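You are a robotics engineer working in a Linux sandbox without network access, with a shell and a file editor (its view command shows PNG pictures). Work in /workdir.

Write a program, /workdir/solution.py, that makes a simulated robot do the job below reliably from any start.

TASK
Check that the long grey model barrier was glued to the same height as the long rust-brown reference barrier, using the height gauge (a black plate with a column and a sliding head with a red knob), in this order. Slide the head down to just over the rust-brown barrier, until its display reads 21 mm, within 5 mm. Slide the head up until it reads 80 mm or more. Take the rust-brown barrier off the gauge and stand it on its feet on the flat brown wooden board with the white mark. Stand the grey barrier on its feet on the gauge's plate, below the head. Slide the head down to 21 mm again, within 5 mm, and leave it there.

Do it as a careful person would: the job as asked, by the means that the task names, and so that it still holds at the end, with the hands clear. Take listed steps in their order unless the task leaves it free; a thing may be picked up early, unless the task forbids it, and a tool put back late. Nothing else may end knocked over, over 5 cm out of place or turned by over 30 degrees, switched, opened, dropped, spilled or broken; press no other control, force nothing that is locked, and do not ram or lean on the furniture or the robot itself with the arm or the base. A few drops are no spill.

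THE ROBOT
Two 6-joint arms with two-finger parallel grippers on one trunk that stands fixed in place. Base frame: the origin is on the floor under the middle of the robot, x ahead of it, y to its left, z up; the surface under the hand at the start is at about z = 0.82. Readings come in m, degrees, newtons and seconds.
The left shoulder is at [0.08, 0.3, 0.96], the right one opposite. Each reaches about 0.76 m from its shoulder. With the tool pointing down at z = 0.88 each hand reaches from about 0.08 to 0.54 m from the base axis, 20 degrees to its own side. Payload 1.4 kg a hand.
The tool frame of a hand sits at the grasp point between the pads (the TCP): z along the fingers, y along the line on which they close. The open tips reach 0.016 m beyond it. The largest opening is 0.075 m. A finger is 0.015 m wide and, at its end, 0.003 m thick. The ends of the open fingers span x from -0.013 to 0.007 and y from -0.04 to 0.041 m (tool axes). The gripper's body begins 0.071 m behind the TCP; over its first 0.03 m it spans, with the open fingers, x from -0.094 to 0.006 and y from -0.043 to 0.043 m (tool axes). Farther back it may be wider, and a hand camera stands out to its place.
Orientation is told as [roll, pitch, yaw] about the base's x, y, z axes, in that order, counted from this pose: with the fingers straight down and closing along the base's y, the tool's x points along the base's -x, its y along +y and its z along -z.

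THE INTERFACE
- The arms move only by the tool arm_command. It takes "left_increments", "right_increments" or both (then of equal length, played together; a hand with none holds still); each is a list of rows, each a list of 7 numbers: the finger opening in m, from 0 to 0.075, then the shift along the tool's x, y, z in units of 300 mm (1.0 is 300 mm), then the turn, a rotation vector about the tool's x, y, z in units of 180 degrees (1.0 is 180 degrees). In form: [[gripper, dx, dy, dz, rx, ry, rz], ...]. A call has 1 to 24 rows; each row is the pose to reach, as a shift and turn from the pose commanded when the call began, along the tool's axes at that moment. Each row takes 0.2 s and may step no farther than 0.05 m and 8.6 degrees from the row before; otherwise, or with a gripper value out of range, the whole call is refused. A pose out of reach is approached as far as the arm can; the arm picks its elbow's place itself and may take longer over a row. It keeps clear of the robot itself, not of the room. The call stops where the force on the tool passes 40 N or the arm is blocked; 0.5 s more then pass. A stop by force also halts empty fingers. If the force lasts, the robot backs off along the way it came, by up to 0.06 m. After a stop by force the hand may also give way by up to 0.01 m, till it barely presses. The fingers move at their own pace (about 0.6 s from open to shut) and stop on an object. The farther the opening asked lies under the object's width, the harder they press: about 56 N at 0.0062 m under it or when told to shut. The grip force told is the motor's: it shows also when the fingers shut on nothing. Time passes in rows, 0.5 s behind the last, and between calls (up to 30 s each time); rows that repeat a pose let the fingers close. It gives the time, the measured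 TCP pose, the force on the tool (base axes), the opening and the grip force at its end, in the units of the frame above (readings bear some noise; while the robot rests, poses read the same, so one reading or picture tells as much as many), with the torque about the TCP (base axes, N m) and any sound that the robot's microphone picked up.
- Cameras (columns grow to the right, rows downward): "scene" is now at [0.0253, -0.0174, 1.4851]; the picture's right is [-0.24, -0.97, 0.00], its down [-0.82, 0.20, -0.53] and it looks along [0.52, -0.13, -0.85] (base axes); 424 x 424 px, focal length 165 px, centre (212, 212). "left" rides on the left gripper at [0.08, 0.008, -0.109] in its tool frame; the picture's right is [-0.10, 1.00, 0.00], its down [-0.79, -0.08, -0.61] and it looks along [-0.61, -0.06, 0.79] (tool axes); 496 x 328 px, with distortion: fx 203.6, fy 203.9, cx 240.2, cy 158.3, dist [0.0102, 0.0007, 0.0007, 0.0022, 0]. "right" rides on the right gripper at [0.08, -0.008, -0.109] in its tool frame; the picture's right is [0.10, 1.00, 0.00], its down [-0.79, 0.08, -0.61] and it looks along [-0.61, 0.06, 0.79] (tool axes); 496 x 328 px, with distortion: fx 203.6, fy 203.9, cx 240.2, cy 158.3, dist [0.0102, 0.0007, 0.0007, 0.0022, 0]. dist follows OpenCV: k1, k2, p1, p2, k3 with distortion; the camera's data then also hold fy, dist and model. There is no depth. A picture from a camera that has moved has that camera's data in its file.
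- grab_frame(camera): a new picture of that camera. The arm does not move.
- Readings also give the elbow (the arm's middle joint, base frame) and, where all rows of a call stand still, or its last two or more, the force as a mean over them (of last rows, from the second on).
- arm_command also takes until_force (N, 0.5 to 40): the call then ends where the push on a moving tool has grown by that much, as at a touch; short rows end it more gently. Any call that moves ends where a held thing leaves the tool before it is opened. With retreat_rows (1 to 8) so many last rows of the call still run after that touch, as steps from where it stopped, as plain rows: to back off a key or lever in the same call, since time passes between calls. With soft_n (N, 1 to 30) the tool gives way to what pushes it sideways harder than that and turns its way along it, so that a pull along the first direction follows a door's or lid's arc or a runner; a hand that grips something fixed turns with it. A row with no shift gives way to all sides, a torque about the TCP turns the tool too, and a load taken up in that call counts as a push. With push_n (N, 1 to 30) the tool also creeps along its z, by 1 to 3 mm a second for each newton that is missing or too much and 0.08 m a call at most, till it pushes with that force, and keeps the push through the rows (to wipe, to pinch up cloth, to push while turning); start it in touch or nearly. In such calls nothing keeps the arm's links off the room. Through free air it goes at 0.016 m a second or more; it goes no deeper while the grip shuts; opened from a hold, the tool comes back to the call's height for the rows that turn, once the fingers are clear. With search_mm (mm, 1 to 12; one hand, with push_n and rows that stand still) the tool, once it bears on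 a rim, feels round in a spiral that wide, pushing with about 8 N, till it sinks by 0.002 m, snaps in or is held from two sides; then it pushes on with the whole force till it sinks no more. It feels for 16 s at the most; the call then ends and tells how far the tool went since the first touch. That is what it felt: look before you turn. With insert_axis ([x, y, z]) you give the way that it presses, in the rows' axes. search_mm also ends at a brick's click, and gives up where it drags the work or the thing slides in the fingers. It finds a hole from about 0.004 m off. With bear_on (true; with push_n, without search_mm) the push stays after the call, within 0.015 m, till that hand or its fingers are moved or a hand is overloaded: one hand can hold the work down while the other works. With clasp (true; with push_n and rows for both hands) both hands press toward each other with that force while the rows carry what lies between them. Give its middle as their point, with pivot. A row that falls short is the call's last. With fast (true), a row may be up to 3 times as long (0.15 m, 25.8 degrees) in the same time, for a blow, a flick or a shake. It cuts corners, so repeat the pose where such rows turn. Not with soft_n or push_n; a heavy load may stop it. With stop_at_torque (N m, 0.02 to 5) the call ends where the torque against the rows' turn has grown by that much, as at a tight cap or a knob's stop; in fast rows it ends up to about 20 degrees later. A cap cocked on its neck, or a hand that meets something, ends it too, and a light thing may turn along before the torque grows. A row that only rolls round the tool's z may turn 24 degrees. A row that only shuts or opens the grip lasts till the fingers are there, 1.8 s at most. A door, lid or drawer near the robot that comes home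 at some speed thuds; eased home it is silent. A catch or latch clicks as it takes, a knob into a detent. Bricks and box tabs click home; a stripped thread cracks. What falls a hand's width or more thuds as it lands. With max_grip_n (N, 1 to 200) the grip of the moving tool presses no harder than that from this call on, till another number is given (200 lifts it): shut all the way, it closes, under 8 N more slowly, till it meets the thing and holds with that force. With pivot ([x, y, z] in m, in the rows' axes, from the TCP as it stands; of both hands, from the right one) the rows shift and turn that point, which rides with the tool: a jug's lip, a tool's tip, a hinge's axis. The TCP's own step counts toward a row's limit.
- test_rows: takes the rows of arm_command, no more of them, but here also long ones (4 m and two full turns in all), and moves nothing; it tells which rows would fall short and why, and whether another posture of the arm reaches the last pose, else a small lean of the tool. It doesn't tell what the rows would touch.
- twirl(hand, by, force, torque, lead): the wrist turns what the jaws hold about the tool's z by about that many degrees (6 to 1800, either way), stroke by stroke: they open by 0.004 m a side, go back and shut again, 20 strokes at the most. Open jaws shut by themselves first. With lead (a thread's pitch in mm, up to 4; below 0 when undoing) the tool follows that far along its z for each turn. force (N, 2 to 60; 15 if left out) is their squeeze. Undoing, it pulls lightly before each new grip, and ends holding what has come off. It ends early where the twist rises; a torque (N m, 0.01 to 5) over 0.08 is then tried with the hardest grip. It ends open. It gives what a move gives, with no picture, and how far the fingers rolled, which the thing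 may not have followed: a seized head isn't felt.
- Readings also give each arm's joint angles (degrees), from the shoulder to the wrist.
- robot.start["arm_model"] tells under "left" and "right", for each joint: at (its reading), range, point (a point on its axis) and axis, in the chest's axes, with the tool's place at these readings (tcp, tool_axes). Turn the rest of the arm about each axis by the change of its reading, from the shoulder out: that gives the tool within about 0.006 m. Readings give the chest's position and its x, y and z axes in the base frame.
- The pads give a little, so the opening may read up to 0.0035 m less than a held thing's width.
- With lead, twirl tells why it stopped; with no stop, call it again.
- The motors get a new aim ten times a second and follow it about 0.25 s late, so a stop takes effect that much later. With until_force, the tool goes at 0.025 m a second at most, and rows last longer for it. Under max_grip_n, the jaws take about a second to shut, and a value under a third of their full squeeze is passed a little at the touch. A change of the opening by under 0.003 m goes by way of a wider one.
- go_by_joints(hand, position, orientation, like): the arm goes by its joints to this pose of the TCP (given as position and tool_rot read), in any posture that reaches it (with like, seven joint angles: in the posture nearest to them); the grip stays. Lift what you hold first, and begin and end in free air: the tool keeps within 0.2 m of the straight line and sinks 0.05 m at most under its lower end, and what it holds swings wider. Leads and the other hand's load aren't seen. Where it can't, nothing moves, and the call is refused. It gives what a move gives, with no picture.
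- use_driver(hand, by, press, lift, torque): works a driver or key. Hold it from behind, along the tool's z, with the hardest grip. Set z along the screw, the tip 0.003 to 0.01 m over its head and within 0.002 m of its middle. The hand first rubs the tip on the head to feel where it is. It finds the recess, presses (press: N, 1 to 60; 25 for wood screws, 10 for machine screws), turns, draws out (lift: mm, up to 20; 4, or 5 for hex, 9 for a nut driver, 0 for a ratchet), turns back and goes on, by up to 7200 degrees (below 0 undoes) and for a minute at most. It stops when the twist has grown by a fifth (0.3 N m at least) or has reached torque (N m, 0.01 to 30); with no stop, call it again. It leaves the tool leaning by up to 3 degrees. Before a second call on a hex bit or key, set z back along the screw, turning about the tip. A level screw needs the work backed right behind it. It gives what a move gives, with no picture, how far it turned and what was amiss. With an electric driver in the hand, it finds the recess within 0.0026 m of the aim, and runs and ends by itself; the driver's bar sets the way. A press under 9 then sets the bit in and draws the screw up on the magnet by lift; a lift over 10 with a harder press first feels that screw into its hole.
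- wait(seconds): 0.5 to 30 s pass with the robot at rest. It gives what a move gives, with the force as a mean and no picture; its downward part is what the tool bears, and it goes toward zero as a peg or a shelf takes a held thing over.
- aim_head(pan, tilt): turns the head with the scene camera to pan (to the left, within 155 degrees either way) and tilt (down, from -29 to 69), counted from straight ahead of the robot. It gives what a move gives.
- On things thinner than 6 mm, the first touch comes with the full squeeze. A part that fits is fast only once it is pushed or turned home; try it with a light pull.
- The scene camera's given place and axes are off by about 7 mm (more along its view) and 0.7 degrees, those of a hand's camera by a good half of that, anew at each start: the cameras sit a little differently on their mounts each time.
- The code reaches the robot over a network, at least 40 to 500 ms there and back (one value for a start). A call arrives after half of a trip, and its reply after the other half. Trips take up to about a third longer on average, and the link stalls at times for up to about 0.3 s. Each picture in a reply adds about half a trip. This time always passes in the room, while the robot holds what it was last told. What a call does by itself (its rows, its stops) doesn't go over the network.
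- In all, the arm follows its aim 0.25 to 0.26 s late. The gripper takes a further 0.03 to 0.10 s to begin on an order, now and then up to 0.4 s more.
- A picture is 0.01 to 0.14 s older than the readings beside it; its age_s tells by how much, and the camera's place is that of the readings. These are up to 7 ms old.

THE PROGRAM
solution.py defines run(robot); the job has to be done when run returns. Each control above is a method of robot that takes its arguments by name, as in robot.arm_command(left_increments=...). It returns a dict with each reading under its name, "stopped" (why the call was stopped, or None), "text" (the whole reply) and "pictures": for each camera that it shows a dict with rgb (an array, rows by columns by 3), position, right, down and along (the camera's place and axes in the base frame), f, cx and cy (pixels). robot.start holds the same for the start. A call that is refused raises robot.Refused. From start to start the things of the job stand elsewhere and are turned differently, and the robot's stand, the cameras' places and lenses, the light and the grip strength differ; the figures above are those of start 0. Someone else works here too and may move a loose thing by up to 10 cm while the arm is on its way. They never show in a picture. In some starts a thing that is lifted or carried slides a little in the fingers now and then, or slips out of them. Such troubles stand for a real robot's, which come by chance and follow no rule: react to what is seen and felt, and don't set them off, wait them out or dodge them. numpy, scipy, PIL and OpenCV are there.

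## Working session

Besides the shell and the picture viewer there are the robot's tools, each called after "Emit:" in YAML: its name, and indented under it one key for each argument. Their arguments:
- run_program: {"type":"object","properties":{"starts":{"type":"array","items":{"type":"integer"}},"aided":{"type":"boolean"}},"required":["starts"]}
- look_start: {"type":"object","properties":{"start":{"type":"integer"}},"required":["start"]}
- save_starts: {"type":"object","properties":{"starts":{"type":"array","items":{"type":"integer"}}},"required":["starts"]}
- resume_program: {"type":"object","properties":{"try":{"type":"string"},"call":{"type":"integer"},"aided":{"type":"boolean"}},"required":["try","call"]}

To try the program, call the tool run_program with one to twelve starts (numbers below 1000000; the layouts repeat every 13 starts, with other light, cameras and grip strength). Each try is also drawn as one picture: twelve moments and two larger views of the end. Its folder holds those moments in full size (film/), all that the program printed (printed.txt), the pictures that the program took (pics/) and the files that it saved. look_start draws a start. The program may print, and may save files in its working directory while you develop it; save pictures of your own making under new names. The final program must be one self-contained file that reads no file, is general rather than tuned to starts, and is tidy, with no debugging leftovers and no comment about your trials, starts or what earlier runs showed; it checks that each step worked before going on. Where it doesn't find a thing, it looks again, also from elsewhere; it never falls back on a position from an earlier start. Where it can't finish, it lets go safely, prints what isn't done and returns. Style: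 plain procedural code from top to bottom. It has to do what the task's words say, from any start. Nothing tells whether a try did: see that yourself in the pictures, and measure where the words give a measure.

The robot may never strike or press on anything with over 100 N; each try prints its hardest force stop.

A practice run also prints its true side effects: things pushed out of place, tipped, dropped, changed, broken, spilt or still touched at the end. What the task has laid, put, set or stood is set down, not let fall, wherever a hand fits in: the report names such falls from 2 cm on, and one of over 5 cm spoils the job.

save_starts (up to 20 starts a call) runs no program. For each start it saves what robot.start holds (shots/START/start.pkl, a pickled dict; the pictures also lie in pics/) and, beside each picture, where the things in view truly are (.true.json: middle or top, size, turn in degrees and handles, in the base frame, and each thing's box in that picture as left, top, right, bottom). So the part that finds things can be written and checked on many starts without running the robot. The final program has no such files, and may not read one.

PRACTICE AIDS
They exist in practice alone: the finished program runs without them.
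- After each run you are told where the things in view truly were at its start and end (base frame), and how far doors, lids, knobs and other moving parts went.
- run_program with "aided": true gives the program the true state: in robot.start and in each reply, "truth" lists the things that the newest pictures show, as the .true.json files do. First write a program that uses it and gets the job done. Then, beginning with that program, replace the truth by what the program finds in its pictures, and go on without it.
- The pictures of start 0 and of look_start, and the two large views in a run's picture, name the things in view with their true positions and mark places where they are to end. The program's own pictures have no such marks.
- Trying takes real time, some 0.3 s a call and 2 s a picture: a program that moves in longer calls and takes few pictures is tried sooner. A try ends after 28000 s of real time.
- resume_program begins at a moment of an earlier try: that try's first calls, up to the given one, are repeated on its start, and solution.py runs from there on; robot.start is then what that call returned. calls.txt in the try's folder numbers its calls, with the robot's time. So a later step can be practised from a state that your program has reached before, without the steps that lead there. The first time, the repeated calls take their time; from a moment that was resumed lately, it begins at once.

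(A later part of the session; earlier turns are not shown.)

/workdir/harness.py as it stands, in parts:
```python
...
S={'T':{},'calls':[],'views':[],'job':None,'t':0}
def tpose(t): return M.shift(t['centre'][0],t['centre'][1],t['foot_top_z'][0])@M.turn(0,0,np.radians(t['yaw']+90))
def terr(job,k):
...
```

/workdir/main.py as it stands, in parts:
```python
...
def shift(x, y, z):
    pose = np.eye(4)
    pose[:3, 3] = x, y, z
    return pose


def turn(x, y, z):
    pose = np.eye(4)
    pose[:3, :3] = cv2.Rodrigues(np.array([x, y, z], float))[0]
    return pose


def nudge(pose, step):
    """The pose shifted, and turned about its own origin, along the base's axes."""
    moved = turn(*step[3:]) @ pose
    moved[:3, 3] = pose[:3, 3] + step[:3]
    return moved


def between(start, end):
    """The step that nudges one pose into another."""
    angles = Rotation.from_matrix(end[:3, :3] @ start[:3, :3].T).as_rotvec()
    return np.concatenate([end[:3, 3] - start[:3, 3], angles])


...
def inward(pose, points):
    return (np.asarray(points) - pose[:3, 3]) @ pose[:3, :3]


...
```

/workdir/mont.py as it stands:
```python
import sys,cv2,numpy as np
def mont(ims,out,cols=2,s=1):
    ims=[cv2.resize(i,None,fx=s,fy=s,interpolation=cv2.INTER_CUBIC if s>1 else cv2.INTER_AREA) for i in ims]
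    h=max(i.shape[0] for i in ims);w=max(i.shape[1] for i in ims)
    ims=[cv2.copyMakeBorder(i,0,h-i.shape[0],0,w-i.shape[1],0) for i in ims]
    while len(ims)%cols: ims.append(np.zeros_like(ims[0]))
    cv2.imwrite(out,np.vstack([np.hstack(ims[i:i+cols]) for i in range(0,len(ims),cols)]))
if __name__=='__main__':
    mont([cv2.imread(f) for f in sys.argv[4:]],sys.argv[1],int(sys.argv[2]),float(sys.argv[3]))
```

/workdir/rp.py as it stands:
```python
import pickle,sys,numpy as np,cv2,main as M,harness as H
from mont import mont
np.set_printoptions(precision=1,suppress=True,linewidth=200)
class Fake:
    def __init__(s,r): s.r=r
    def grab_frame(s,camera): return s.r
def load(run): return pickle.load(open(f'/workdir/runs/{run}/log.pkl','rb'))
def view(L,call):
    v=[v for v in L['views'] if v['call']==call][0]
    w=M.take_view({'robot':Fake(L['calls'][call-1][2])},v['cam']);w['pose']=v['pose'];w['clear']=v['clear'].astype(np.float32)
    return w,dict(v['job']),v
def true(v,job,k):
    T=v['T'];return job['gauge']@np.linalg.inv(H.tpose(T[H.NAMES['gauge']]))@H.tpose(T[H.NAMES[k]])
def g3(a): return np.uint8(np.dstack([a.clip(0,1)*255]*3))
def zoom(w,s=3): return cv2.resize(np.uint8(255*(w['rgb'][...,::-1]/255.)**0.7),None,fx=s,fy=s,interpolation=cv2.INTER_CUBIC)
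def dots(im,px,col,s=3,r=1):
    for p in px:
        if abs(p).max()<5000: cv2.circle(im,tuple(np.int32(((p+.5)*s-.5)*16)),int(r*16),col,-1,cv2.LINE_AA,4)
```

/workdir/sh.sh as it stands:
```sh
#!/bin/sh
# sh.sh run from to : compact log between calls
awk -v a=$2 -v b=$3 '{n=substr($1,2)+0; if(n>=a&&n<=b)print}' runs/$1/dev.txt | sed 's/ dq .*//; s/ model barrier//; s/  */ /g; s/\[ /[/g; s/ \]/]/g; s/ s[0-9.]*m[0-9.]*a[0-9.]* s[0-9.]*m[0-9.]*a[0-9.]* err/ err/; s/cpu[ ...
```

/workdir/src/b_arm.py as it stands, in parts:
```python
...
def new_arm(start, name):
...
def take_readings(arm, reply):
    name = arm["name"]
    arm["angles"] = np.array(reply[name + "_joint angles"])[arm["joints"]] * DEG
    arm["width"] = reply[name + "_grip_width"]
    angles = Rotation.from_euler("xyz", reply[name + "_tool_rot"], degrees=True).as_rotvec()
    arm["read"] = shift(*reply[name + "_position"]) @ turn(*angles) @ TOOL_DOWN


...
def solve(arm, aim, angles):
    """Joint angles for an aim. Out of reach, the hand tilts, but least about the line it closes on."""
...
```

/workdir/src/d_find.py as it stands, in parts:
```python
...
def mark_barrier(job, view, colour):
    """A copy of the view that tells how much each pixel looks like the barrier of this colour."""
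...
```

View /workdir/v/a.png

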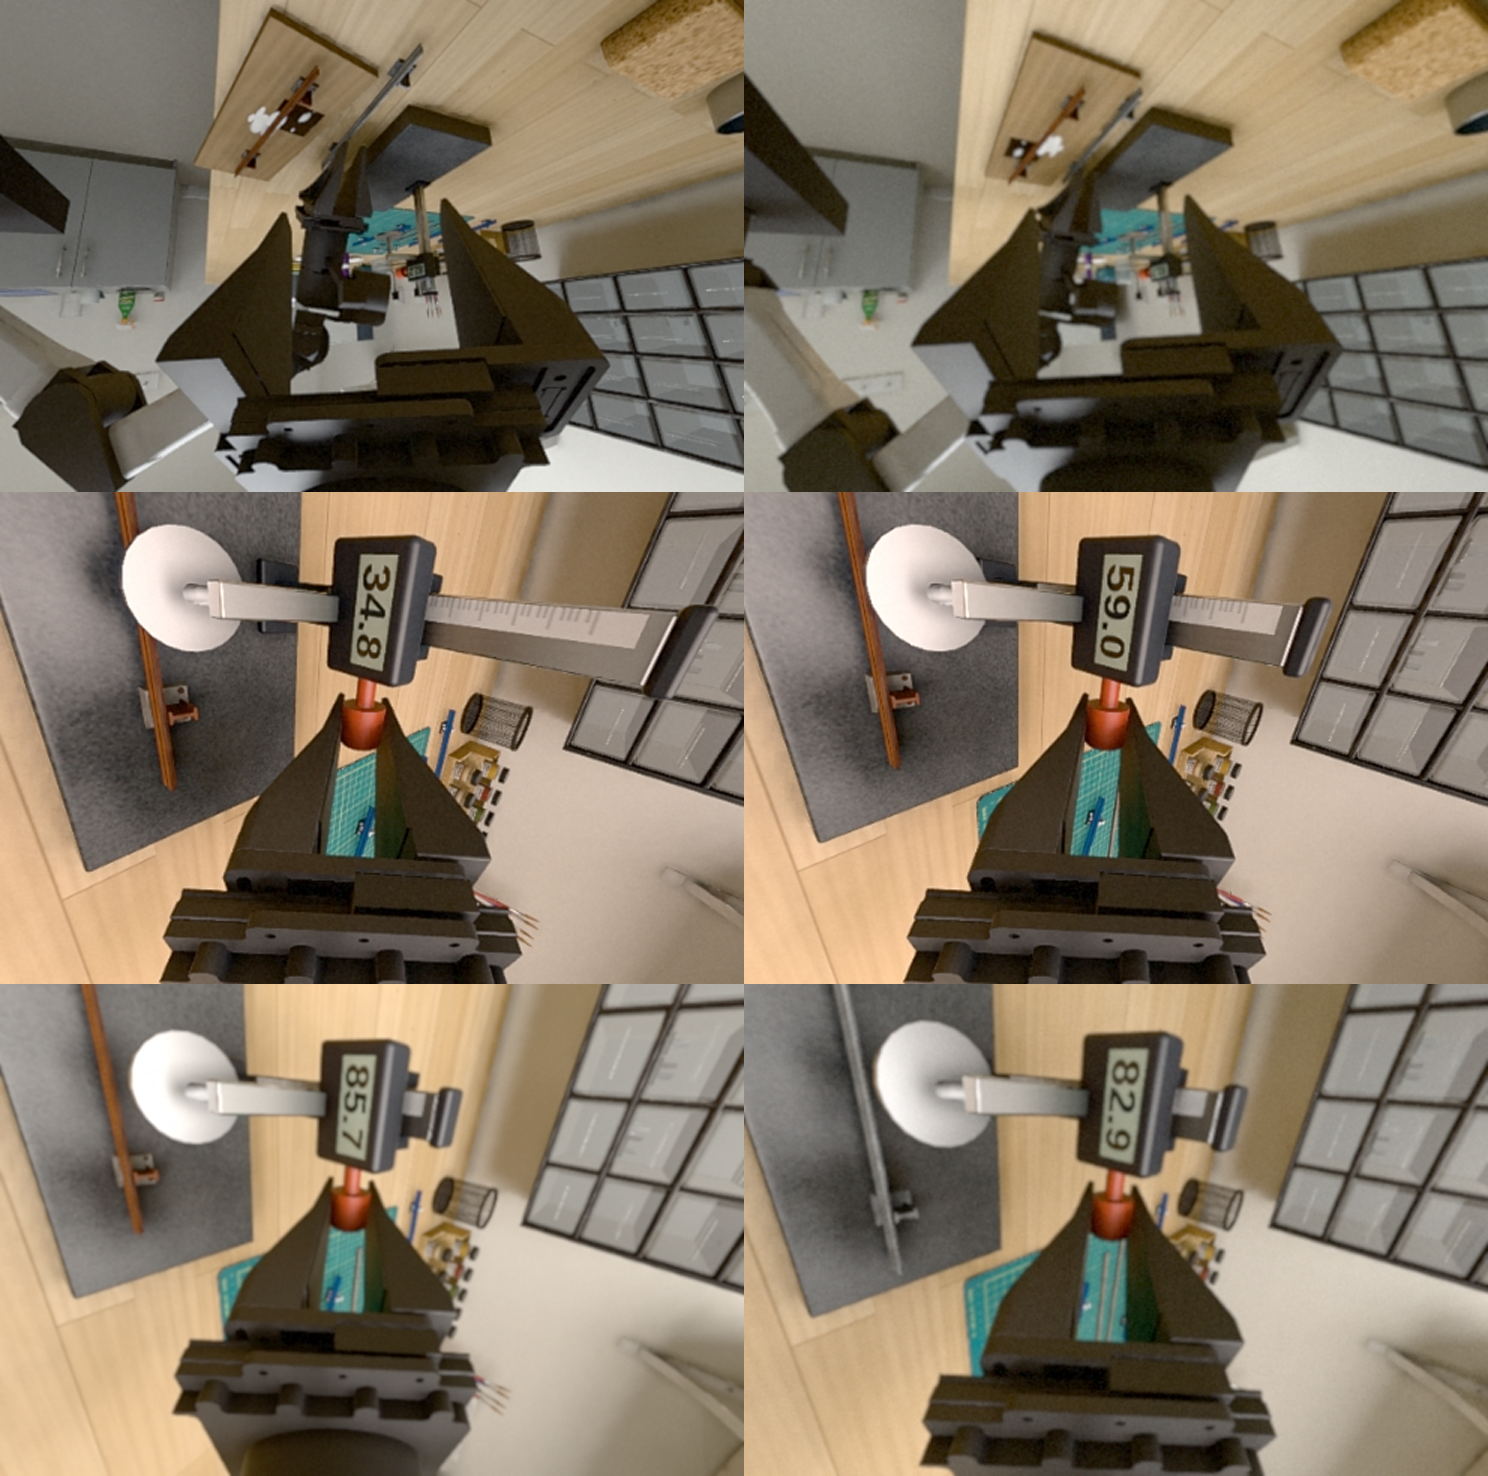

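```bash
cd /workdir && python - <<'E'
from rp import *
L=load('010_start16')
arm=M.new_arm(L['start'],'left');order=arm['order'];print(np.degrees(arm['limits']).T)
for c,(n,k,o) in enumerate(L['calls'][:31],1):
    if 'left_increments' in k:
        P=[order@M.nudge(np.eye(4),np.r_[np.array(r[1:4])*.3,np.array(r[4:])*np.pi]) for r in k['left_increments']];order=P[-1]
        q0=arm['angles'];M.take_readings(arm,o);d=M.between(order,arm['read'])
        print(c,len(P),d[:3]*1000,np.degrees(d[3:]),np.degrees(arm['angles']),o['left_ft_force'])
        if c==6:
            q=q0;arm['limits'][2,0]=0
            for p in P: q=M.solve(arm,p@M.shift(*M.PINCH),q);print('    ',np.degrees(q))
print([v['call'] for v in L['views']][-6:])
ims=[]
for c in 206,207:
    w,job,v=view(L,c);m=M.mark_barrier(job,w,'grey')
    ims+=[zoom(w,4)[150:700,600:1400],cv2.resize(g3(m['barrier']*m['clear']+.2*(1-m['clear'])),None,fx=4,fy=4)[150:700,600:1400]]
mont(ims,'v/a.png',2,1)
E
```

```text
[[-145.  -85.   38.  -85.    5. -115.]
 [ 170.  115.  172.   85.  175.  115.]]
4 18 [-0.7  2.6  0.4] [ 0.4 -0.1  0.6] [ 15.8  17.7  78.5  60.5  66.5 -42.5] [-3.2, 1.6, -1.8]
6 10 [20.2 -3.   6.4] [-0.3 -5.8  0.3] [  6.8  47.3  39.   75.8  49.  -84.7] [-13.5, -1.4, -6.6]
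     [ 15.3  18.5  77.6  60.4  65.3 -44.1]
     [ 14.3  20.2  75.9  61.1  63.6 -47.5]
     [ 13.   23.   73.   62.1  61.  -52.9]
     [ 11.4  26.9  68.5  64.1  58.  -59.5]
     [  9.8  31.7  62.5  67.3  55.  -66.8]
     [  8.4  37.   55.1  71.6  52.3 -73.8]
     [  7.4  42.3  47.3  76.4  50.2 -79.8]
     [  6.8  46.5  40.5  80.5  49.  -83.7]
     [  6.6  48.3  37.6  82.2  48.6 -85.1]
     [  6.6  48.3  37.6  82.2  48.6 -85.1]
7 10 [ 2.  -0.1  2.8] [-0.2 -0.  -0.5] [  8.8  -1.9 104.8  44.8  62.  -48.3] [5.1, 0.7, 2.8]
12 6 [-0.4  0.5  2.3] [-0.5 -0.8 -0.2] [ 16.   17.1  79.1  59.5  66.3 -42.2] [-3.8, 1.0, -2.3]
14 10 [20.8 -3.6  5.7] [-0.3 -5.8  0.3] [  6.9  47.4  39.   75.7  49.1 -84.6] [-12.1, -1.2, -6.6]
15 10 [ 2.7 -0.5  2. ] [-0.1 -0.3 -0.3] [  8.9  -2.  105.6  43.8  62.4 -47.9] [4.5, -0.3, 2.8]
19 6 [-0.6  1.7  2.3] [-0.4 -0.6  0. ] [ 15.8  17.4  78.5  60.2  66.4 -42.3] [-4.1, 1.5, -2.8]
21 10 [21.5 -3.6  6. ] [-0.3 -6.1  0.2] [  6.9  47.6  38.9  75.6  49.2 -84.5] [-13.0, -2.0, -6.5]
22 10 [ 3.4 -0.2  2.6] [-0.2 -0.3 -0.3] [  8.9  -1.6 105.2  44.2  62.1 -48.1] [4.3, 1.1, 2.8]
26 6 [-0.   1.3  1.7] [-0.5 -0.4 -0.2] [ 15.9  17.8  78.2  60.5  66.3 -42.3] [-4.9, 2.0, -2.7]
28 10 [18.  -3.5  5. ] [-0.1 -5.3  0.1] [  6.9  47.   39.7  76.   49.3 -84.6] [-11.9, -1.1, -6.5]
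30 17 [0.  1.3 2. ] [-0.3 -0.  -0.3] [ 41.3  17.5  79.5  46.3 100.4  11.5] [-3.1, 3.9, -2.5]
[195, 197, 199, 206, 207, 210]
```

```bash
cd /workdir && python - <<'E'
from rp import *
import glob,os,re
rows=[]
for run in sorted(glob.glob('runs/0[01][890]*')):
    L=load(os.path.basename(run))
    for c,(n,k,o) in enumerate(L['calls'],1):
        for a in 'left','right':
            if a+'_increments' in k:
                m=re.search(a+r" joints allow a turn about the tool's z of: \[(.*)\]",o['text'])
                q=np.array(o[a+'_joint angles'])[[0,1,3,4,5,6]]
                rows.append((run[5:],c,a,q,eval(m.group(1)) if m else (np.nan,np.nan),o[a+'_ft_force'],o[a+'_torque']))
pickle.dump(rows,open('/tmp/q.pkl','wb'))
Q=np.array([r[3] for r in rows]);print(Q.min(0),Q.max(0))
seen=set()
for r in sorted(rows,key=lambda r:-r[3][3]):
    key=(r[2],)+tuple(np.round(r[3][3:]/[4,12,15]))
    if r[3][3]>62 and key not in seen: seen.add(key);print(r[0],r[1],r[2][0],r[3][2:],r[4],'F%.0f T%.2f'%(np.linalg.norm(r[5]),np.linalg.norm(r[6])))
m=L['start']['arm_model']['left'];print(m)
E
```

```text
[-10.7 -12.1  33.2 -14.   44.9 -95. ] [ 45.6  68.9 127.2  85.4 101.  115.8]
009_start17 6 l [ 37.3  85.4  47.3 -78.7] (30.0, -10.0) F6 T0.09
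010_start29 14 r [ 36.5  85.4  46.5 -69.4] (10.0, -40.0) F9 T0.08
010_start31 14 r [ 43.7  85.4  47.4 -91.5] (10.0, -20.0) F12 T0.10
010_start23 6 l [ 38.8  83.9  44.9 -83.4] (30.0, -10.0) F1 T0.06
009_start17 14 r [ 38.3  81.9  48.8 -91.2] (10.0, -20.0) F13 T0.44
008_start2 5 l [ 39.6  81.8  58.4 -65.9] (50.0, -20.0) F10 T0.07
010_start25 6 l [ 62.3  81.7  46.9 -95. ] (20.0, -40.0) F7 T0.07
008_start7 18 r [ 44.1  81.   62.5 -64.8] (20.0, -50.0) F6 T0.05
010_start22 6 l [ 38.9  79.8  50.3 -79.2] (30.0, -10.0) F7 T0.06
009_start18 6 l [ 38.1  77.   48.3 -70. ] (40.0, -20.0) F1 T0.07
010_start29 6 l [ 42.7  76.9  49.1 -84.9] (30.0, -20.0) F14 T0.49
008_start0 16 r [ 36.8  76.3  62.6 -70.9] (10.0, -40.0) F16 T0.10
008_start11 11 l [ 57.9  75.6  76.6 -57.7] (60.0, -180.0) F5 T0.08
009_start13 14 r [ 38.4  75.5  48.  -82. ] (10.0, -30.0) F8 T0.07
010_start26 12 r [ 53.5  75.5  61.3 -57.4] (180.0, -60.0) F2 T0.08
008_start4 5 l [ 48.6  73.8  61.5 -63.4] (50.0, -190.0) F12 T0.11
009_start13 12 r [ 58.4  73.7  61.3 -57.4] (180.0, -60.0) F10 T0.08
008_start0 132 r [ 36.3  72.9  59.1 106.2] (10.0, -10.0) F26 T0.27
009_start20 82 r [ 37.4  71.9  76.4 115. ] (0.0, -10.0) F5 T0.01
008_start1 16 r [ 71.9  71.4  56.8 -76.8] (200.0, -40.0) F7 T0.06
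008_start2 11 l [ 61.9  71.3  73.1 -57.7] (60.0, -180.0) F7 T0.01
009_start20 89 r [ 37.7  69.9  75.5 115. ] (0.0, -10.0) F8 T0.03
008_start0 9 l [48.5 69.6 95.7 20.3] (140.0, -100.0) F8 T0.06
008_start4 18 r [ 59.2  69.6  63.  -74.1] (200.0, -40.0) F6 T0.07
008_start0 14 r [ 71.   69.3  68.2 -59.3] (180.0, -50.0) F2 T0.02
008_start0 59 l [49.7 69.2 64.  82.7] (40.0, -30.0) F2 T0.13
008_start4 11 l [ 65.8  68.9  76.3 -56.1] (60.0, -180.0) F8 T0.07
008_start0 141 r [ 69.2  68.5  71.6 -29.7] (150.0, -90.0) F8 T0.06
010_start26 4 l [ 48.5  68.3  68.5 -37.6] (80.0, -160.0) F7 T0.04
010_start16 104 l [ 36.3  68.2  81.7 112.4] (10.0, 0.0) F6 T0.02
010_start28 81 l [ 36.1  68.2  66.4 113.5] (10.0, 0.0) F7 T0.05
010_start23 4 l [ 65.2  67.9  63.5 -50.2] (60.0, -170.0) F7 T0.06
009_start19 12 r [ 78.2  67.3  61.6 -56.8] (180.0, -60.0) F2 T0.14
010_start16 106 l [ 37.3  67.3  81.6 112.7] (10.0, 0.0) F6 T0.11
010_start28 93 l [ 37.2  67.1  65.6 113.1] (10.0, 0.0) F2 T0.09
009_start13 4 l [ 53.1  66.1  68.6 -37.2] (80.0, -160.0) F6 T0.05
010_start22 89 l [ 36.7  66.1  70.2 111.2] (10.0, 0.0) F4 T0.05
009_start15 87 l [ 38.6  65.9  65.7 112.8] (10.0, 0.0) F4 T0.04
009_start24 90 l [ 37.7  65.8  70.2 114.5] (10.0, 0.0) F2 T0.09
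010_start16 112 l [ 37.7  65.8  81.4 112.3] (10.0, 0.0) F4 T0.05
010_start22 12 r [ 72.2  65.7  63.6 -50.5] (170.0, -60.0) F4 T0.08
010_start22 95 l [ 38.2  65.7  70.4 111.6] (10.0, 0.0) F2 T0.05
008_start0 58 r [ 80.9  65.2  68.1 -56.8] (180.0, -60.0) F2 T0.06
010_start16 120 l [ 38.4  65.2  81.5 112.5] (10.0, 0.0) F9 T0.04
010_start26 6 l [ 36.7  65.1  52.8 -65.7] (50.0, -10.0) F9 T0.08
010_start23 12 r [ 63.4  64.9  66.1 -42.7] (170.0, -70.0) F12 T0.10
008_start0 100 r [64.6 64.7 63.6 73.5] (40.0, -200.0) F11 T0.05
008_start0 5 l [ 38.6  64.1  68.1 -55.8] (60.0, -20.0) F4 T0.05
009_start20 79 r [ 62.4  64.   75.2 115. ] (0.0, -60.0) F7 T0.08
008_start0 97 l [ 71.8  63.7  73.2 -20.8] (100.0, -140.0) F1 T0.11
010_start26 161 r [ 35.8  63.6  62.1 107.9] (10.0, -10.0) F9 T0.05
008_start5 9 l [67.7 63.5 96.6 25.6] (150.0, -90.0) F5 T0.12
010_start23 83 l [ 49.5  63.4  64.3 108.7] (30.0, 0.0) F8 T0.06
008_start0 3 l [ 69.   63.3  73.1 -40.6] (70.0, -160.0) F7 T0.08
008_start12 5 l [ 78.9  63.1  60.1 -72.6] (40.0, -200.0) F10 T0.08
008_start0 140 r [67.9 62.9 60.5 95.1] (20.0, -220.0) F6 T0.05
008_start11 9 l [76.2 62.8 94.8 16. ] (140.0, -100.0) F6 T0.08
009_start20 78 r [ 77.9  62.4  74.4 108. ] (0.0, -230.0) F3 T0.10
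{'at': [-0.03, 26.68, 0.0, 93.09, 59.63, 90.39, -0.22], 'range': [[-148.0, 173.0], [-88.0, 118.0], [0.0, 0.0], [2.0, 175.0], [-88.0, 88.0], [2.0, 178.0], [-118.0, 118.0]], 'point': [[0.06, 0.3, -0.0409], [0.08, 0.3, 0.0], [0.08, 0.3, 0.0], [0.1985, 0.3001, 0.2359], [0.441, 0.3002, 0.1664], [0.4813, 0.3002, 0.0928], [0.4422, 0.3005, 0.0571]], 'axis': [[0.0, 0.0, -1.0], [-0.0006, 1.0, 0.0], [0.0, 0.0, 0.0], [-0.0006, 1.0, 0.0], [-0.0006, 1.0, 0.0], [0.9999, 0.0006, 0.0107], [-0.0106, -0.0069, 0.9999]], 'slides': [False, False, False, False, False, False, False], 'tcp': [0.3996, 0.3015, -0.0744], 'tool_axes': [[-0.9999, 0.0033, -0.0106], [0.0032, 1.0, 0.0069], [0.0106, 0.0069, -0.9999]]}
```

View /workdir/v/a.png

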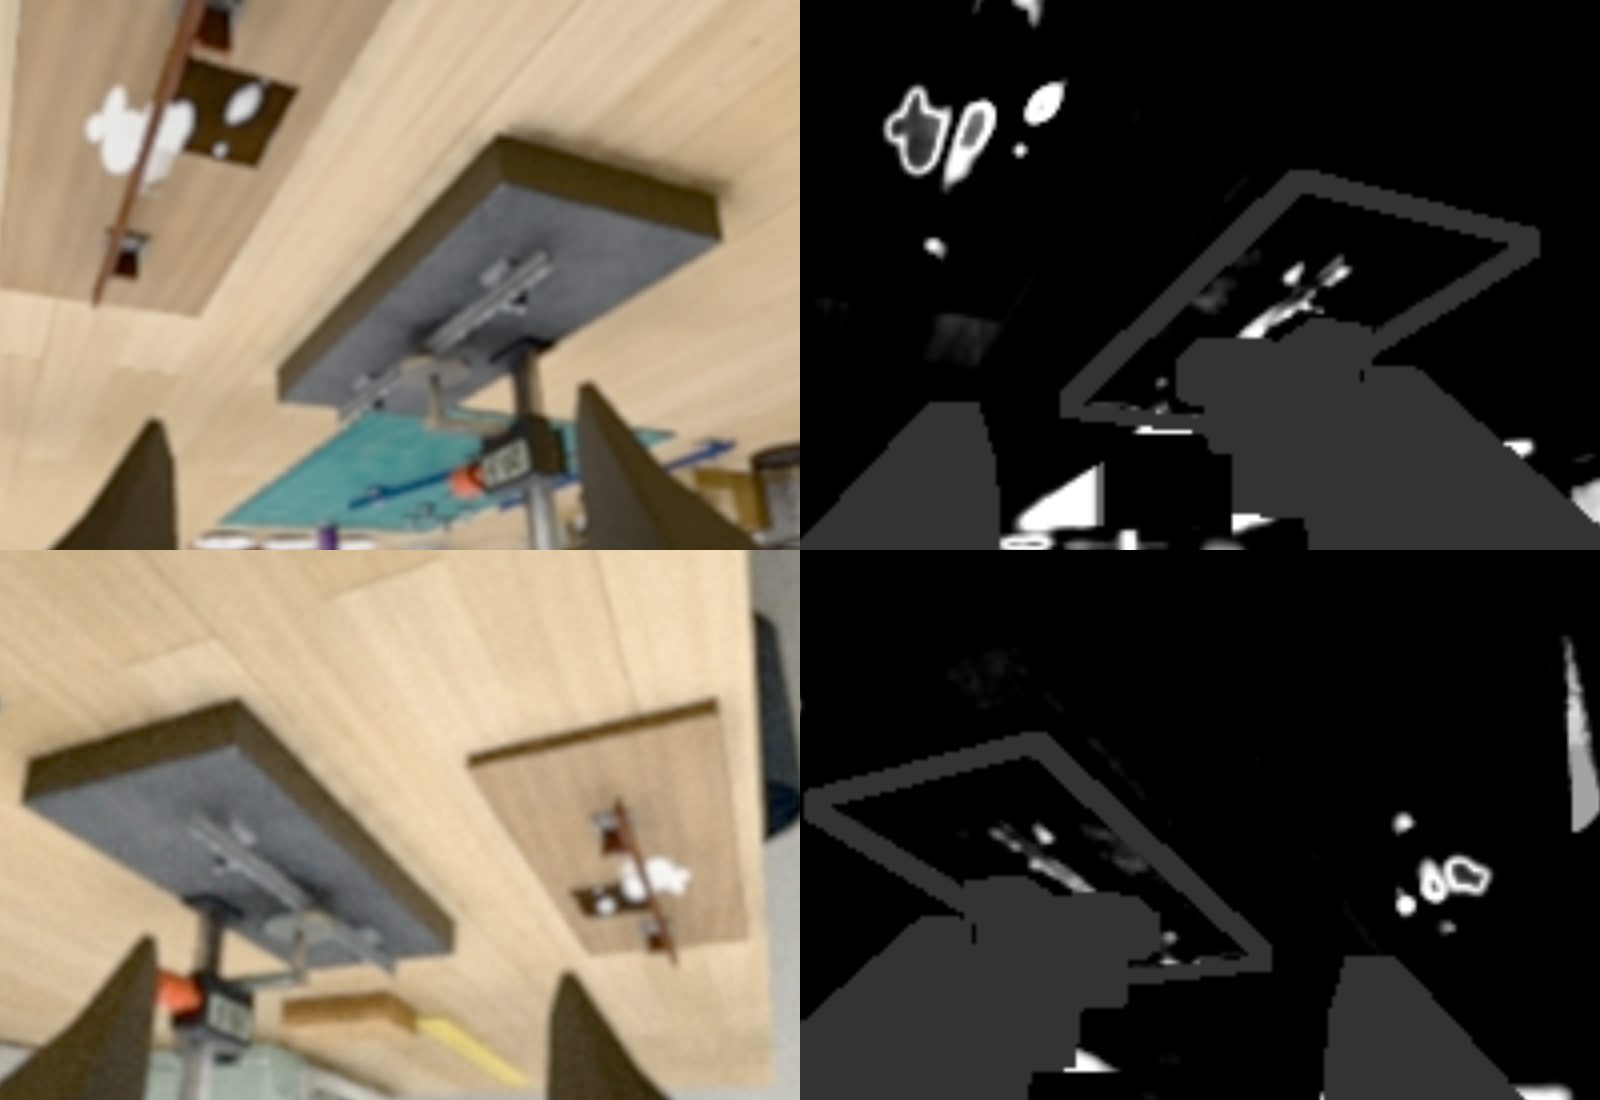

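```bash
cd /workdir && grep "calibrate off" runs/010_start29/dev.txt runs/009_start17/dev.txt runs/010_start31/dev.txt | cut -c1-100; cat > t_slip.py <<'E'
from rp import *
import glob,os
for run in sorted(glob.glob('runs/'+sys.argv[1])):
    L=load(os.path.basename(run));T={};out={};prev={}
    for c,(n,k,o) in enumerate(L['calls'],1):
        for t in o.get('truth') or []:
            p=T.get(t['name'])
            if p and 'centre' in t and t['name'] in H.NAMES.values() and 'head' not in t['name'] and np.linalg.norm(np.subtract(p['centre'],t['centre']))>.008 and min(o.get('left_grip_width',1),o.get('right_grip_width',1))>.005: print('  MOVED',run[5:],c,t['name'],p['centre'],t['centre'],t['yaw'],t['tilt'])
            T[t['name']]=t
        for a in 'left','right':
            if a+'_increments' in k and .001<o[a+'_grip_width']<.004:
                R=M.shift(*o[a+'_position'])@M.turn(*M.Rotation.from_euler('xyz',o[a+'_tool_rot'],degrees=True).as_rotvec())
                b=min(('rust','grey'),key=lambda b:np.linalg.norm(np.subtract(T[H.NAMES[b]]['centre'],o[a+'_position'])*[1,.3,1]))
                t=T[H.NAMES[b]];out.setdefault(b+a[0],[]).append(np.r_[M.inward(R,t['centre'])*1000,np.diff(t['foot_top_z'])*1000])
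    print(run[5:],*[f"{k} {np.ptp(v,0).round().astype(int)}" for k,v in out.items()])
E
python t_slip.py '0[01][7890]*'
```

```text
runs/010_start29/dev.txt:[9 13s] calibrate off [ 0.6  1.  -0.1  4.9 -0.4  4.4] stand [ 6.9 16.   1.6
runs/010_start29/dev.txt:[17 26s] calibrate off [-0.3  0.  -0.   1.5  2.7 -1.9] stand [-10.5   9.1  
runs/009_start17/dev.txt:[9 16s] calibrate off [ 0.2 -0.1  0.   0.3  1.  -1.6] stand [-17.8   2.6   
runs/009_start17/dev.txt:[17 33s] calibrate off [-0.1  0.1  0.1  3.1 -0.7  5.5] stand [-6.1 -9.   0.
runs/010_start31/dev.txt:[9 15s] calibrate off [ 0.1  0.1  0.   1.9  1.  -3.3] stand [ 2.   0.4 -0.3
runs/010_start31/dev.txt:[17 32s] calibrate off [ 0.  -0.   0.1  2.2 -0.1 -1.3] stand [ 3.8 -1.2 -0.
007_start3 rustl [4 5 3 1] greyl [5 3 2 1]
  MOVED 008_start0 134 grey model barrier [0.565, -0.11, 0.845] [0.553, -0.113, 0.829] -88.0 93
008_start0 rustl [2 3 3 5] greyr [ 8  5  5 10]
008_start1
008_start11
008_start12 rustl [7 2 4 1] greyl [2 1 1 2]
008_start2
008_start4
008_start5
008_start7
  MOVED 009_start13 82 grey model barrier [0.545, -0.025, 0.829] [0.536, 0.02, 0.829] -92.0 0
009_start13 rustl [3 2 1 4]
009_start14
009_start15 rustl [4 3 1 3] greyl [2 1 1 1]
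009_start17 rustl [3 2 2 1] greyl [3 2 1 1]
009_start18 rustl [4 3 2 7]
009_start19 rustl [4 4 3 2]
009_start20 rustr [4 3 2 2] greyl [2 1 1 1]
009_start24 rustl [4 4 4 2] greyl [3 3 3 2]
010_start16 rustl [3 7 3 1] greyl [3 3 2 2]
  MOVED 010_start21 128 grey model barrier [0.497, -0.025, 0.864] [0.5, -0.026, 0.828] -86.0 103
010_start21 rustl [4 1 2 2] greyr [1 1 0 0]
010_start22 rustl [4 1 2 1] greyl [2 1 1 1]
  MOVED 010_start23 117 grey model barrier [0.495, 0.075, 0.829] [0.485, -0.013, 0.829] -91.0 0
010_start23 rustl [5 3 2 4] greyl [4 3 2 1]
010_start25 rustl [7 1 3 2] greyl [2 1 1 2]
  MOVED 010_start26 136 grey model barrier [0.546, -0.025, 0.86] [0.525, -0.025, 0.829] -92.0 93
010_start26 rustl [3 3 2 6] greyr [6 5 2 4]
010_start27 rustl [7 2 3 2] greyl [3 2 1 1]
010_start28 rustl [4 3 1 2] greyl [2 2 1 1]
010_start29 rustl [3 3 3 2] greyl [3 3 1 0]
010_start30 rustl [2 1 2 2] greyl [2 1 1 1]
010_start31 rustl [3 2 1 2] greyr [4 2 2 2]
010_start32 rustl [2 5 3 2] greyr [4 2 1 1]
```

```bash
cd /workdir && ./sh.sh 010_start26 134 185 | grep "TRUE\|set_gap\|barrier grey\|choose"; ./sh.sh 010_start23 112 124 | grep -v "look"
```

```text
[135 254s] TRUE grey [0.546, -0.025, 0.86] -91.0 tilt 3 [0.85, 0.869]
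[136 255s] TRUE grey [0.525, -0.025, 0.829] -92.0 tilt 93 [0.819, 0.84]
[136 255s] set_gap 0.0203 -> 0.0203 0.2N 
[143 268s] find_barrier grey s14.2m0.84a0.85 err [-2.8 2.1 1.] -0.8 x1 tilt93 
[143 268s] choose_rail_grip right {'lean': 0.524, 'along': -0.016, 'height': 0.005, 'cost': 6.346} 
[148 286s] find_barrier grey s16.9m0.70a0.82 err [-0.4 0.5 1.] -0.4 x1 tilt93 
[151 291s] find_barrier grey s17.2m0.74a0.86 err [1.6 2. 1.] 0.6 x1 tilt93 
[156 301s] TRUE grey [0.527, -0.025, 0.829] -93.0 tilt 93 [0.819, 0.84]
[156 301s] set_gap 0.007 -> 0.0065 0.1N 
[157 302s] TRUE grey [0.526, -0.026, 0.829] -93.0 tilt 93 [0.819, 0.84]
[157 302s] set_gap 0 -> 0.0038 56.2N 
[158 305s] TRUE grey [0.523, -0.027, 0.861] -93.0 tilt 92 [0.851, 0.871]
[161 310s] TRUE grey [0.61, -0.07, 0.866] -93.0 tilt 95 [0.855, 0.877]
[164 312s] TRUE grey [0.611, -0.072, 0.859] -93.0 tilt 96 [0.848, 0.871]
[166 315s] TRUE grey [0.611, -0.073, 0.855] -93.0 tilt 96 [0.844, 0.866]
[167 316s] TRUE grey [0.611, -0.073, 0.854] -93.0 tilt 93 [0.844, 0.865]
[167 316s] set_gap 0.007 -> 0.0074 0.0N 
[168 318s] set_gap 0.018 -> 0.0184 0.1N 
[176 332s] find_barrier grey s8.4m0.61a0.54 err [-7.4 3.6 1.] 0.3 x1 tilt93 
[176 332s] choose_knob_grip z [7.4 2.6 -6.2] 
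[185 356s] set_gap 0 -> 0.0169 56.3N 
[113 189s] move l err [1.4 -0.3 2.4] rot [0.1 -0.5 -0.1] F [-0.6, 0.1, 1.0]
[114 192s] move l err [1.7 -0.5 1.3] rot [-0.1 -0.4 -0.] F [-4.3, 1.5, -1.0]
[116 192s] find_barrier grey s14.8m0.87a0.79 err [0. 0.5 0.] -0.0 x1 tilt0 
[117 196s] TRUE grey [0.485, -0.013, 0.829] -91.0 tilt 0 [0.82, 0.839]
[117 196s] move l err [0.4 -0.3 0.6] rot [-0. -0.1 -0.1] F [0.4, -0.2, 1.6]
[119 196s] find_barrier grey s15.2m0.93a0.82 err [-0. -0.1 0.] 0.3 x1 tilt0 
[120 200s] move l err [-0.7 -1.5 0.1] rot [-0. 0. -0.2] F [-1.2, -0.4, 0.2]
[121 202s] move l err [-1.4 0.3 -2.7] rot [0.1 0.5 0.1] F [0.1, 0.1, -2.1]
[122 204s] move l err [-1.1 0.3 -2.6] rot [-0.1 0.4 -0.2] F [3.9, -0.7, -0.7]
[124 212s] move l err [-2.3 -0.6 0.7] rot [0.1 0.1 0.3] F [0.5, -0.4, 0.7]
```

```bash
cd /workdir && cat t_bar.py; python - <<'E'
from rp import *
import glob,os,re
lag=[];W=[];E=[]
for run in sorted(glob.glob('runs/0[01][90]*')):
    if run.endswith(('21','26')): continue
    L=load(os.path.basename(run))
    lag+=[np.degrees(v['arm']['lag']) for v in L['views']]
    W+=[o[a+'_grip_width'] for n,k,o in L['calls'] for a in('left','right') if a+'_increments' in k and k[a+'_increments'][0][0]==0]
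for p in 0,2,50,98,100: print(p,np.percentile(lag,p,axis=0).ravel()*10)
W=np.array(W)*1000;print(np.percentile(W[W<8],[0,5,50,95,100]),np.percentile(W[W>8],[0,5,50,95,100]))
E
cat runs/010_start{22,23,25,27,28,29,30,31,32}/dev.txt | awk '/set_gap 0 ->/{h=1} /set_gap 0.0/{h=0} !h && / move /' | sed 's/.*err \[//; s/\].*//' | awk '{print int(sqrt($1*$1+$2*$2+$3*$3))}' | sort -n | uniq -c | tr '\n' ';'
```

```text
from rp import *
import time
A=pickle.load(open('/tmp/ekf.pkl','rb'))
for run,col,calls in [('008_start0','grey',[13,103]),('008_start0','grey',[13,106]),('008_start12','grey',[28,102]),('008_start12','grey',[28,104]),('008_start12','grey',[133,163]),('008_start12','grey',[162,163]),('008_start12','rust',[162,163]),('007_start3','grey',[169,170])]:
    L=load(run);V=[]
    for c in calls:
        r=[r for r in A if r['run']==run and r['call']==c][0];w,_,v=view(L,c);w['pose']=r['pose'];V.append(w)
    job={'gauge':r['job']['gauge'],'reading':r['job']['reading']};job['board']=true(v,job,'board');H.S['T']=v['T'];t=time.time();H.S['f']=sys.stdout
    try: M.find_barrier(job,V,col)
    except M.Trouble: pass
0 [-4.1 -9.  -9.7 -7.1 -5.9 -7.1  0.2  3.7  0.   0.1  1.8 -0.8]
2 [-4.1 -9.  -9.7 -7.1 -5.9 -7.1  0.2  3.8  0.8  0.2  1.9 -0.8]
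50 [-2.2 -6.2 -5.2 -2.  -3.7 -3.3  2.   7.2  3.5  2.6  3.1  2.9]
98 [-0.4 -4.5 -1.7  0.7 -1.  -0.8  3.5  9.2  6.1  6.8  5.1  5.5]
100 [-0.4 -4.5  0.1  3.  -1.  -0.5  3.5  9.3  6.1  6.8  5.1  5.5]
[2.2 2.2 2.4 2.4 2.7] [16.7 16.7 16.9 17.  17.1]
     69 0;    227 1;    116 2;     47 3;     14 4;      6 5;      1 6;      1 13;      1 14;
```

```bash
cd /workdir && for s in 22 23 25 27 28 29 30 31 32 16; do echo -n "$s: "; grep "find_head" runs/010_start$s/dev.txt | awk '{t=$6*1000; if(t<32) printf "%.1f/%.1f ", $4, t; else printf "."}'; echo; done; n=$(grep -m1 "true 0.019" runs/010_start32/dev.txt | sed 's/\[\([0-9]*\).*/\1/'); grep "^\[\(3[3-9]\|4[0-4]\) " runs/010_start32/dev.txt | grep -v look | cut -c1-140
```

```text
22: .....25.4/25.4 20.5/20.6 20.7/20.4 19.8/20.4 19.9/20.4 21.2/21.1 .............25.9/25.7 21.7/21.5 21.5/21.5 
23: .....25.6/25.5 20.9/20.8 20.6/20.8 20.2/20.8 20.0/20.8 20.7/20.8 ..............24.7/24.5 22.5/22.3 22.0/22.3 
25: .....24.6/24.6 22.8/22.8 20.7/20.8 20.7/20.8 20.4/20.8 20.4/20.8 20.7/20.7 ..............25.9/25.8 21.2/21.0 20.7/21.0 
27: .....26.2/25.6 21.8/21.4 20.9/21.3 21.1/21.3 20.7/21.3 21.6/21.7 .............25.1/24.7 23.2/22.8 21.0/20.6 20.2/20.5 
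28: .....23.9/23.6 21.9/21.7 21.6/21.7 21.5/21.7 21.4/21.7 22.3/22.1 .............24.0/23.8 23.1/23.1 20.2/20.2 20.2/20.1 
29: .....25.0/24.4 22.0/21.7 21.8/21.7 21.3/21.7 21.1/21.7 22.7/22.1 .............25.3/24.8 21.7/21.2 22.1/21.2 
30: .....23.3/23.1 21.6/21.4 22.1/21.3 20.9/21.3 20.9/21.3 21.9/21.5 31.9/31.4 ............25.8/25.4 22.6/22.4 22.6/22.3 
31: .....26.1/25.7 20.3/20.0 19.9/20.0 19.7/20.0 19.5/20.0 20.0/20.1 .............24.7/24.3 21.6/21.3 21.4/21.2 
32: .....25.2/25.2 23.1/23.0 20.4/20.4 20.4/20.3 19.8/20.3 19.8/20.3 18.9/19.0 30.7/30.6 ............25.6/25.5 23.0/23.1 22.4/22.1 21.9/22.0 
16: .....23.7/23.7 20.5/20.6 20.4/20.5 19.9/20.5 19.7/20.5 20.6/20.6 ..............25.2/25.1 20.7/20.6 21.0/20.5 20.9/20.5 
[33 57s] find_head 38.3 true 0.0385 
[34 59s] move r err [0.3 0.6 4.6] rot [ 0.2 -0.5 -0. ] F [0.3, -0.6, 1.8] dq [ 0.1 -0.5  0.  -0.1  0.   0.1] 
[35 59s] find_head 25.2 true 0.0252 
[36 61s] move r err [0.1 0.5 4.4] rot [ 0.1 -0.3 -0. ] F [-1.1, 0.3, 2.8] dq [ 0.1 -0.5 -0.1  0.2  0.   0.1] 
[37 61s] find_head 23.1 true 0.023 
[38 63s] move r err [ 0.4 -0.1  3.4] rot [ 0.  -0.1  0. ] F [-7.1, -2.1, 1.0] dq [-0.  -0.3 -0.3  0.5 -0.1 -0. ] 
[39 63s] find_head 20.4 true 0.0204 
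[41 65s] set_gap 0.045 -> 0.0452 0.1N 
[42 67s] move r err [-0.9  1.6 -3. ] rot [0.1 0.2 0.1] F [2.8, 1.4, -0.6] dq [ 0.2  0.3  0.3 -0.5 -0.   0.2] 
[43 69s] move r err [-2.2  1.6 -2. ] rot [-0.1  0.   0.4] F [0.9, 0.6, -1.4] dq [ 0.1 -0.2  0.6 -0.4 -0.2 -0.2] 
```

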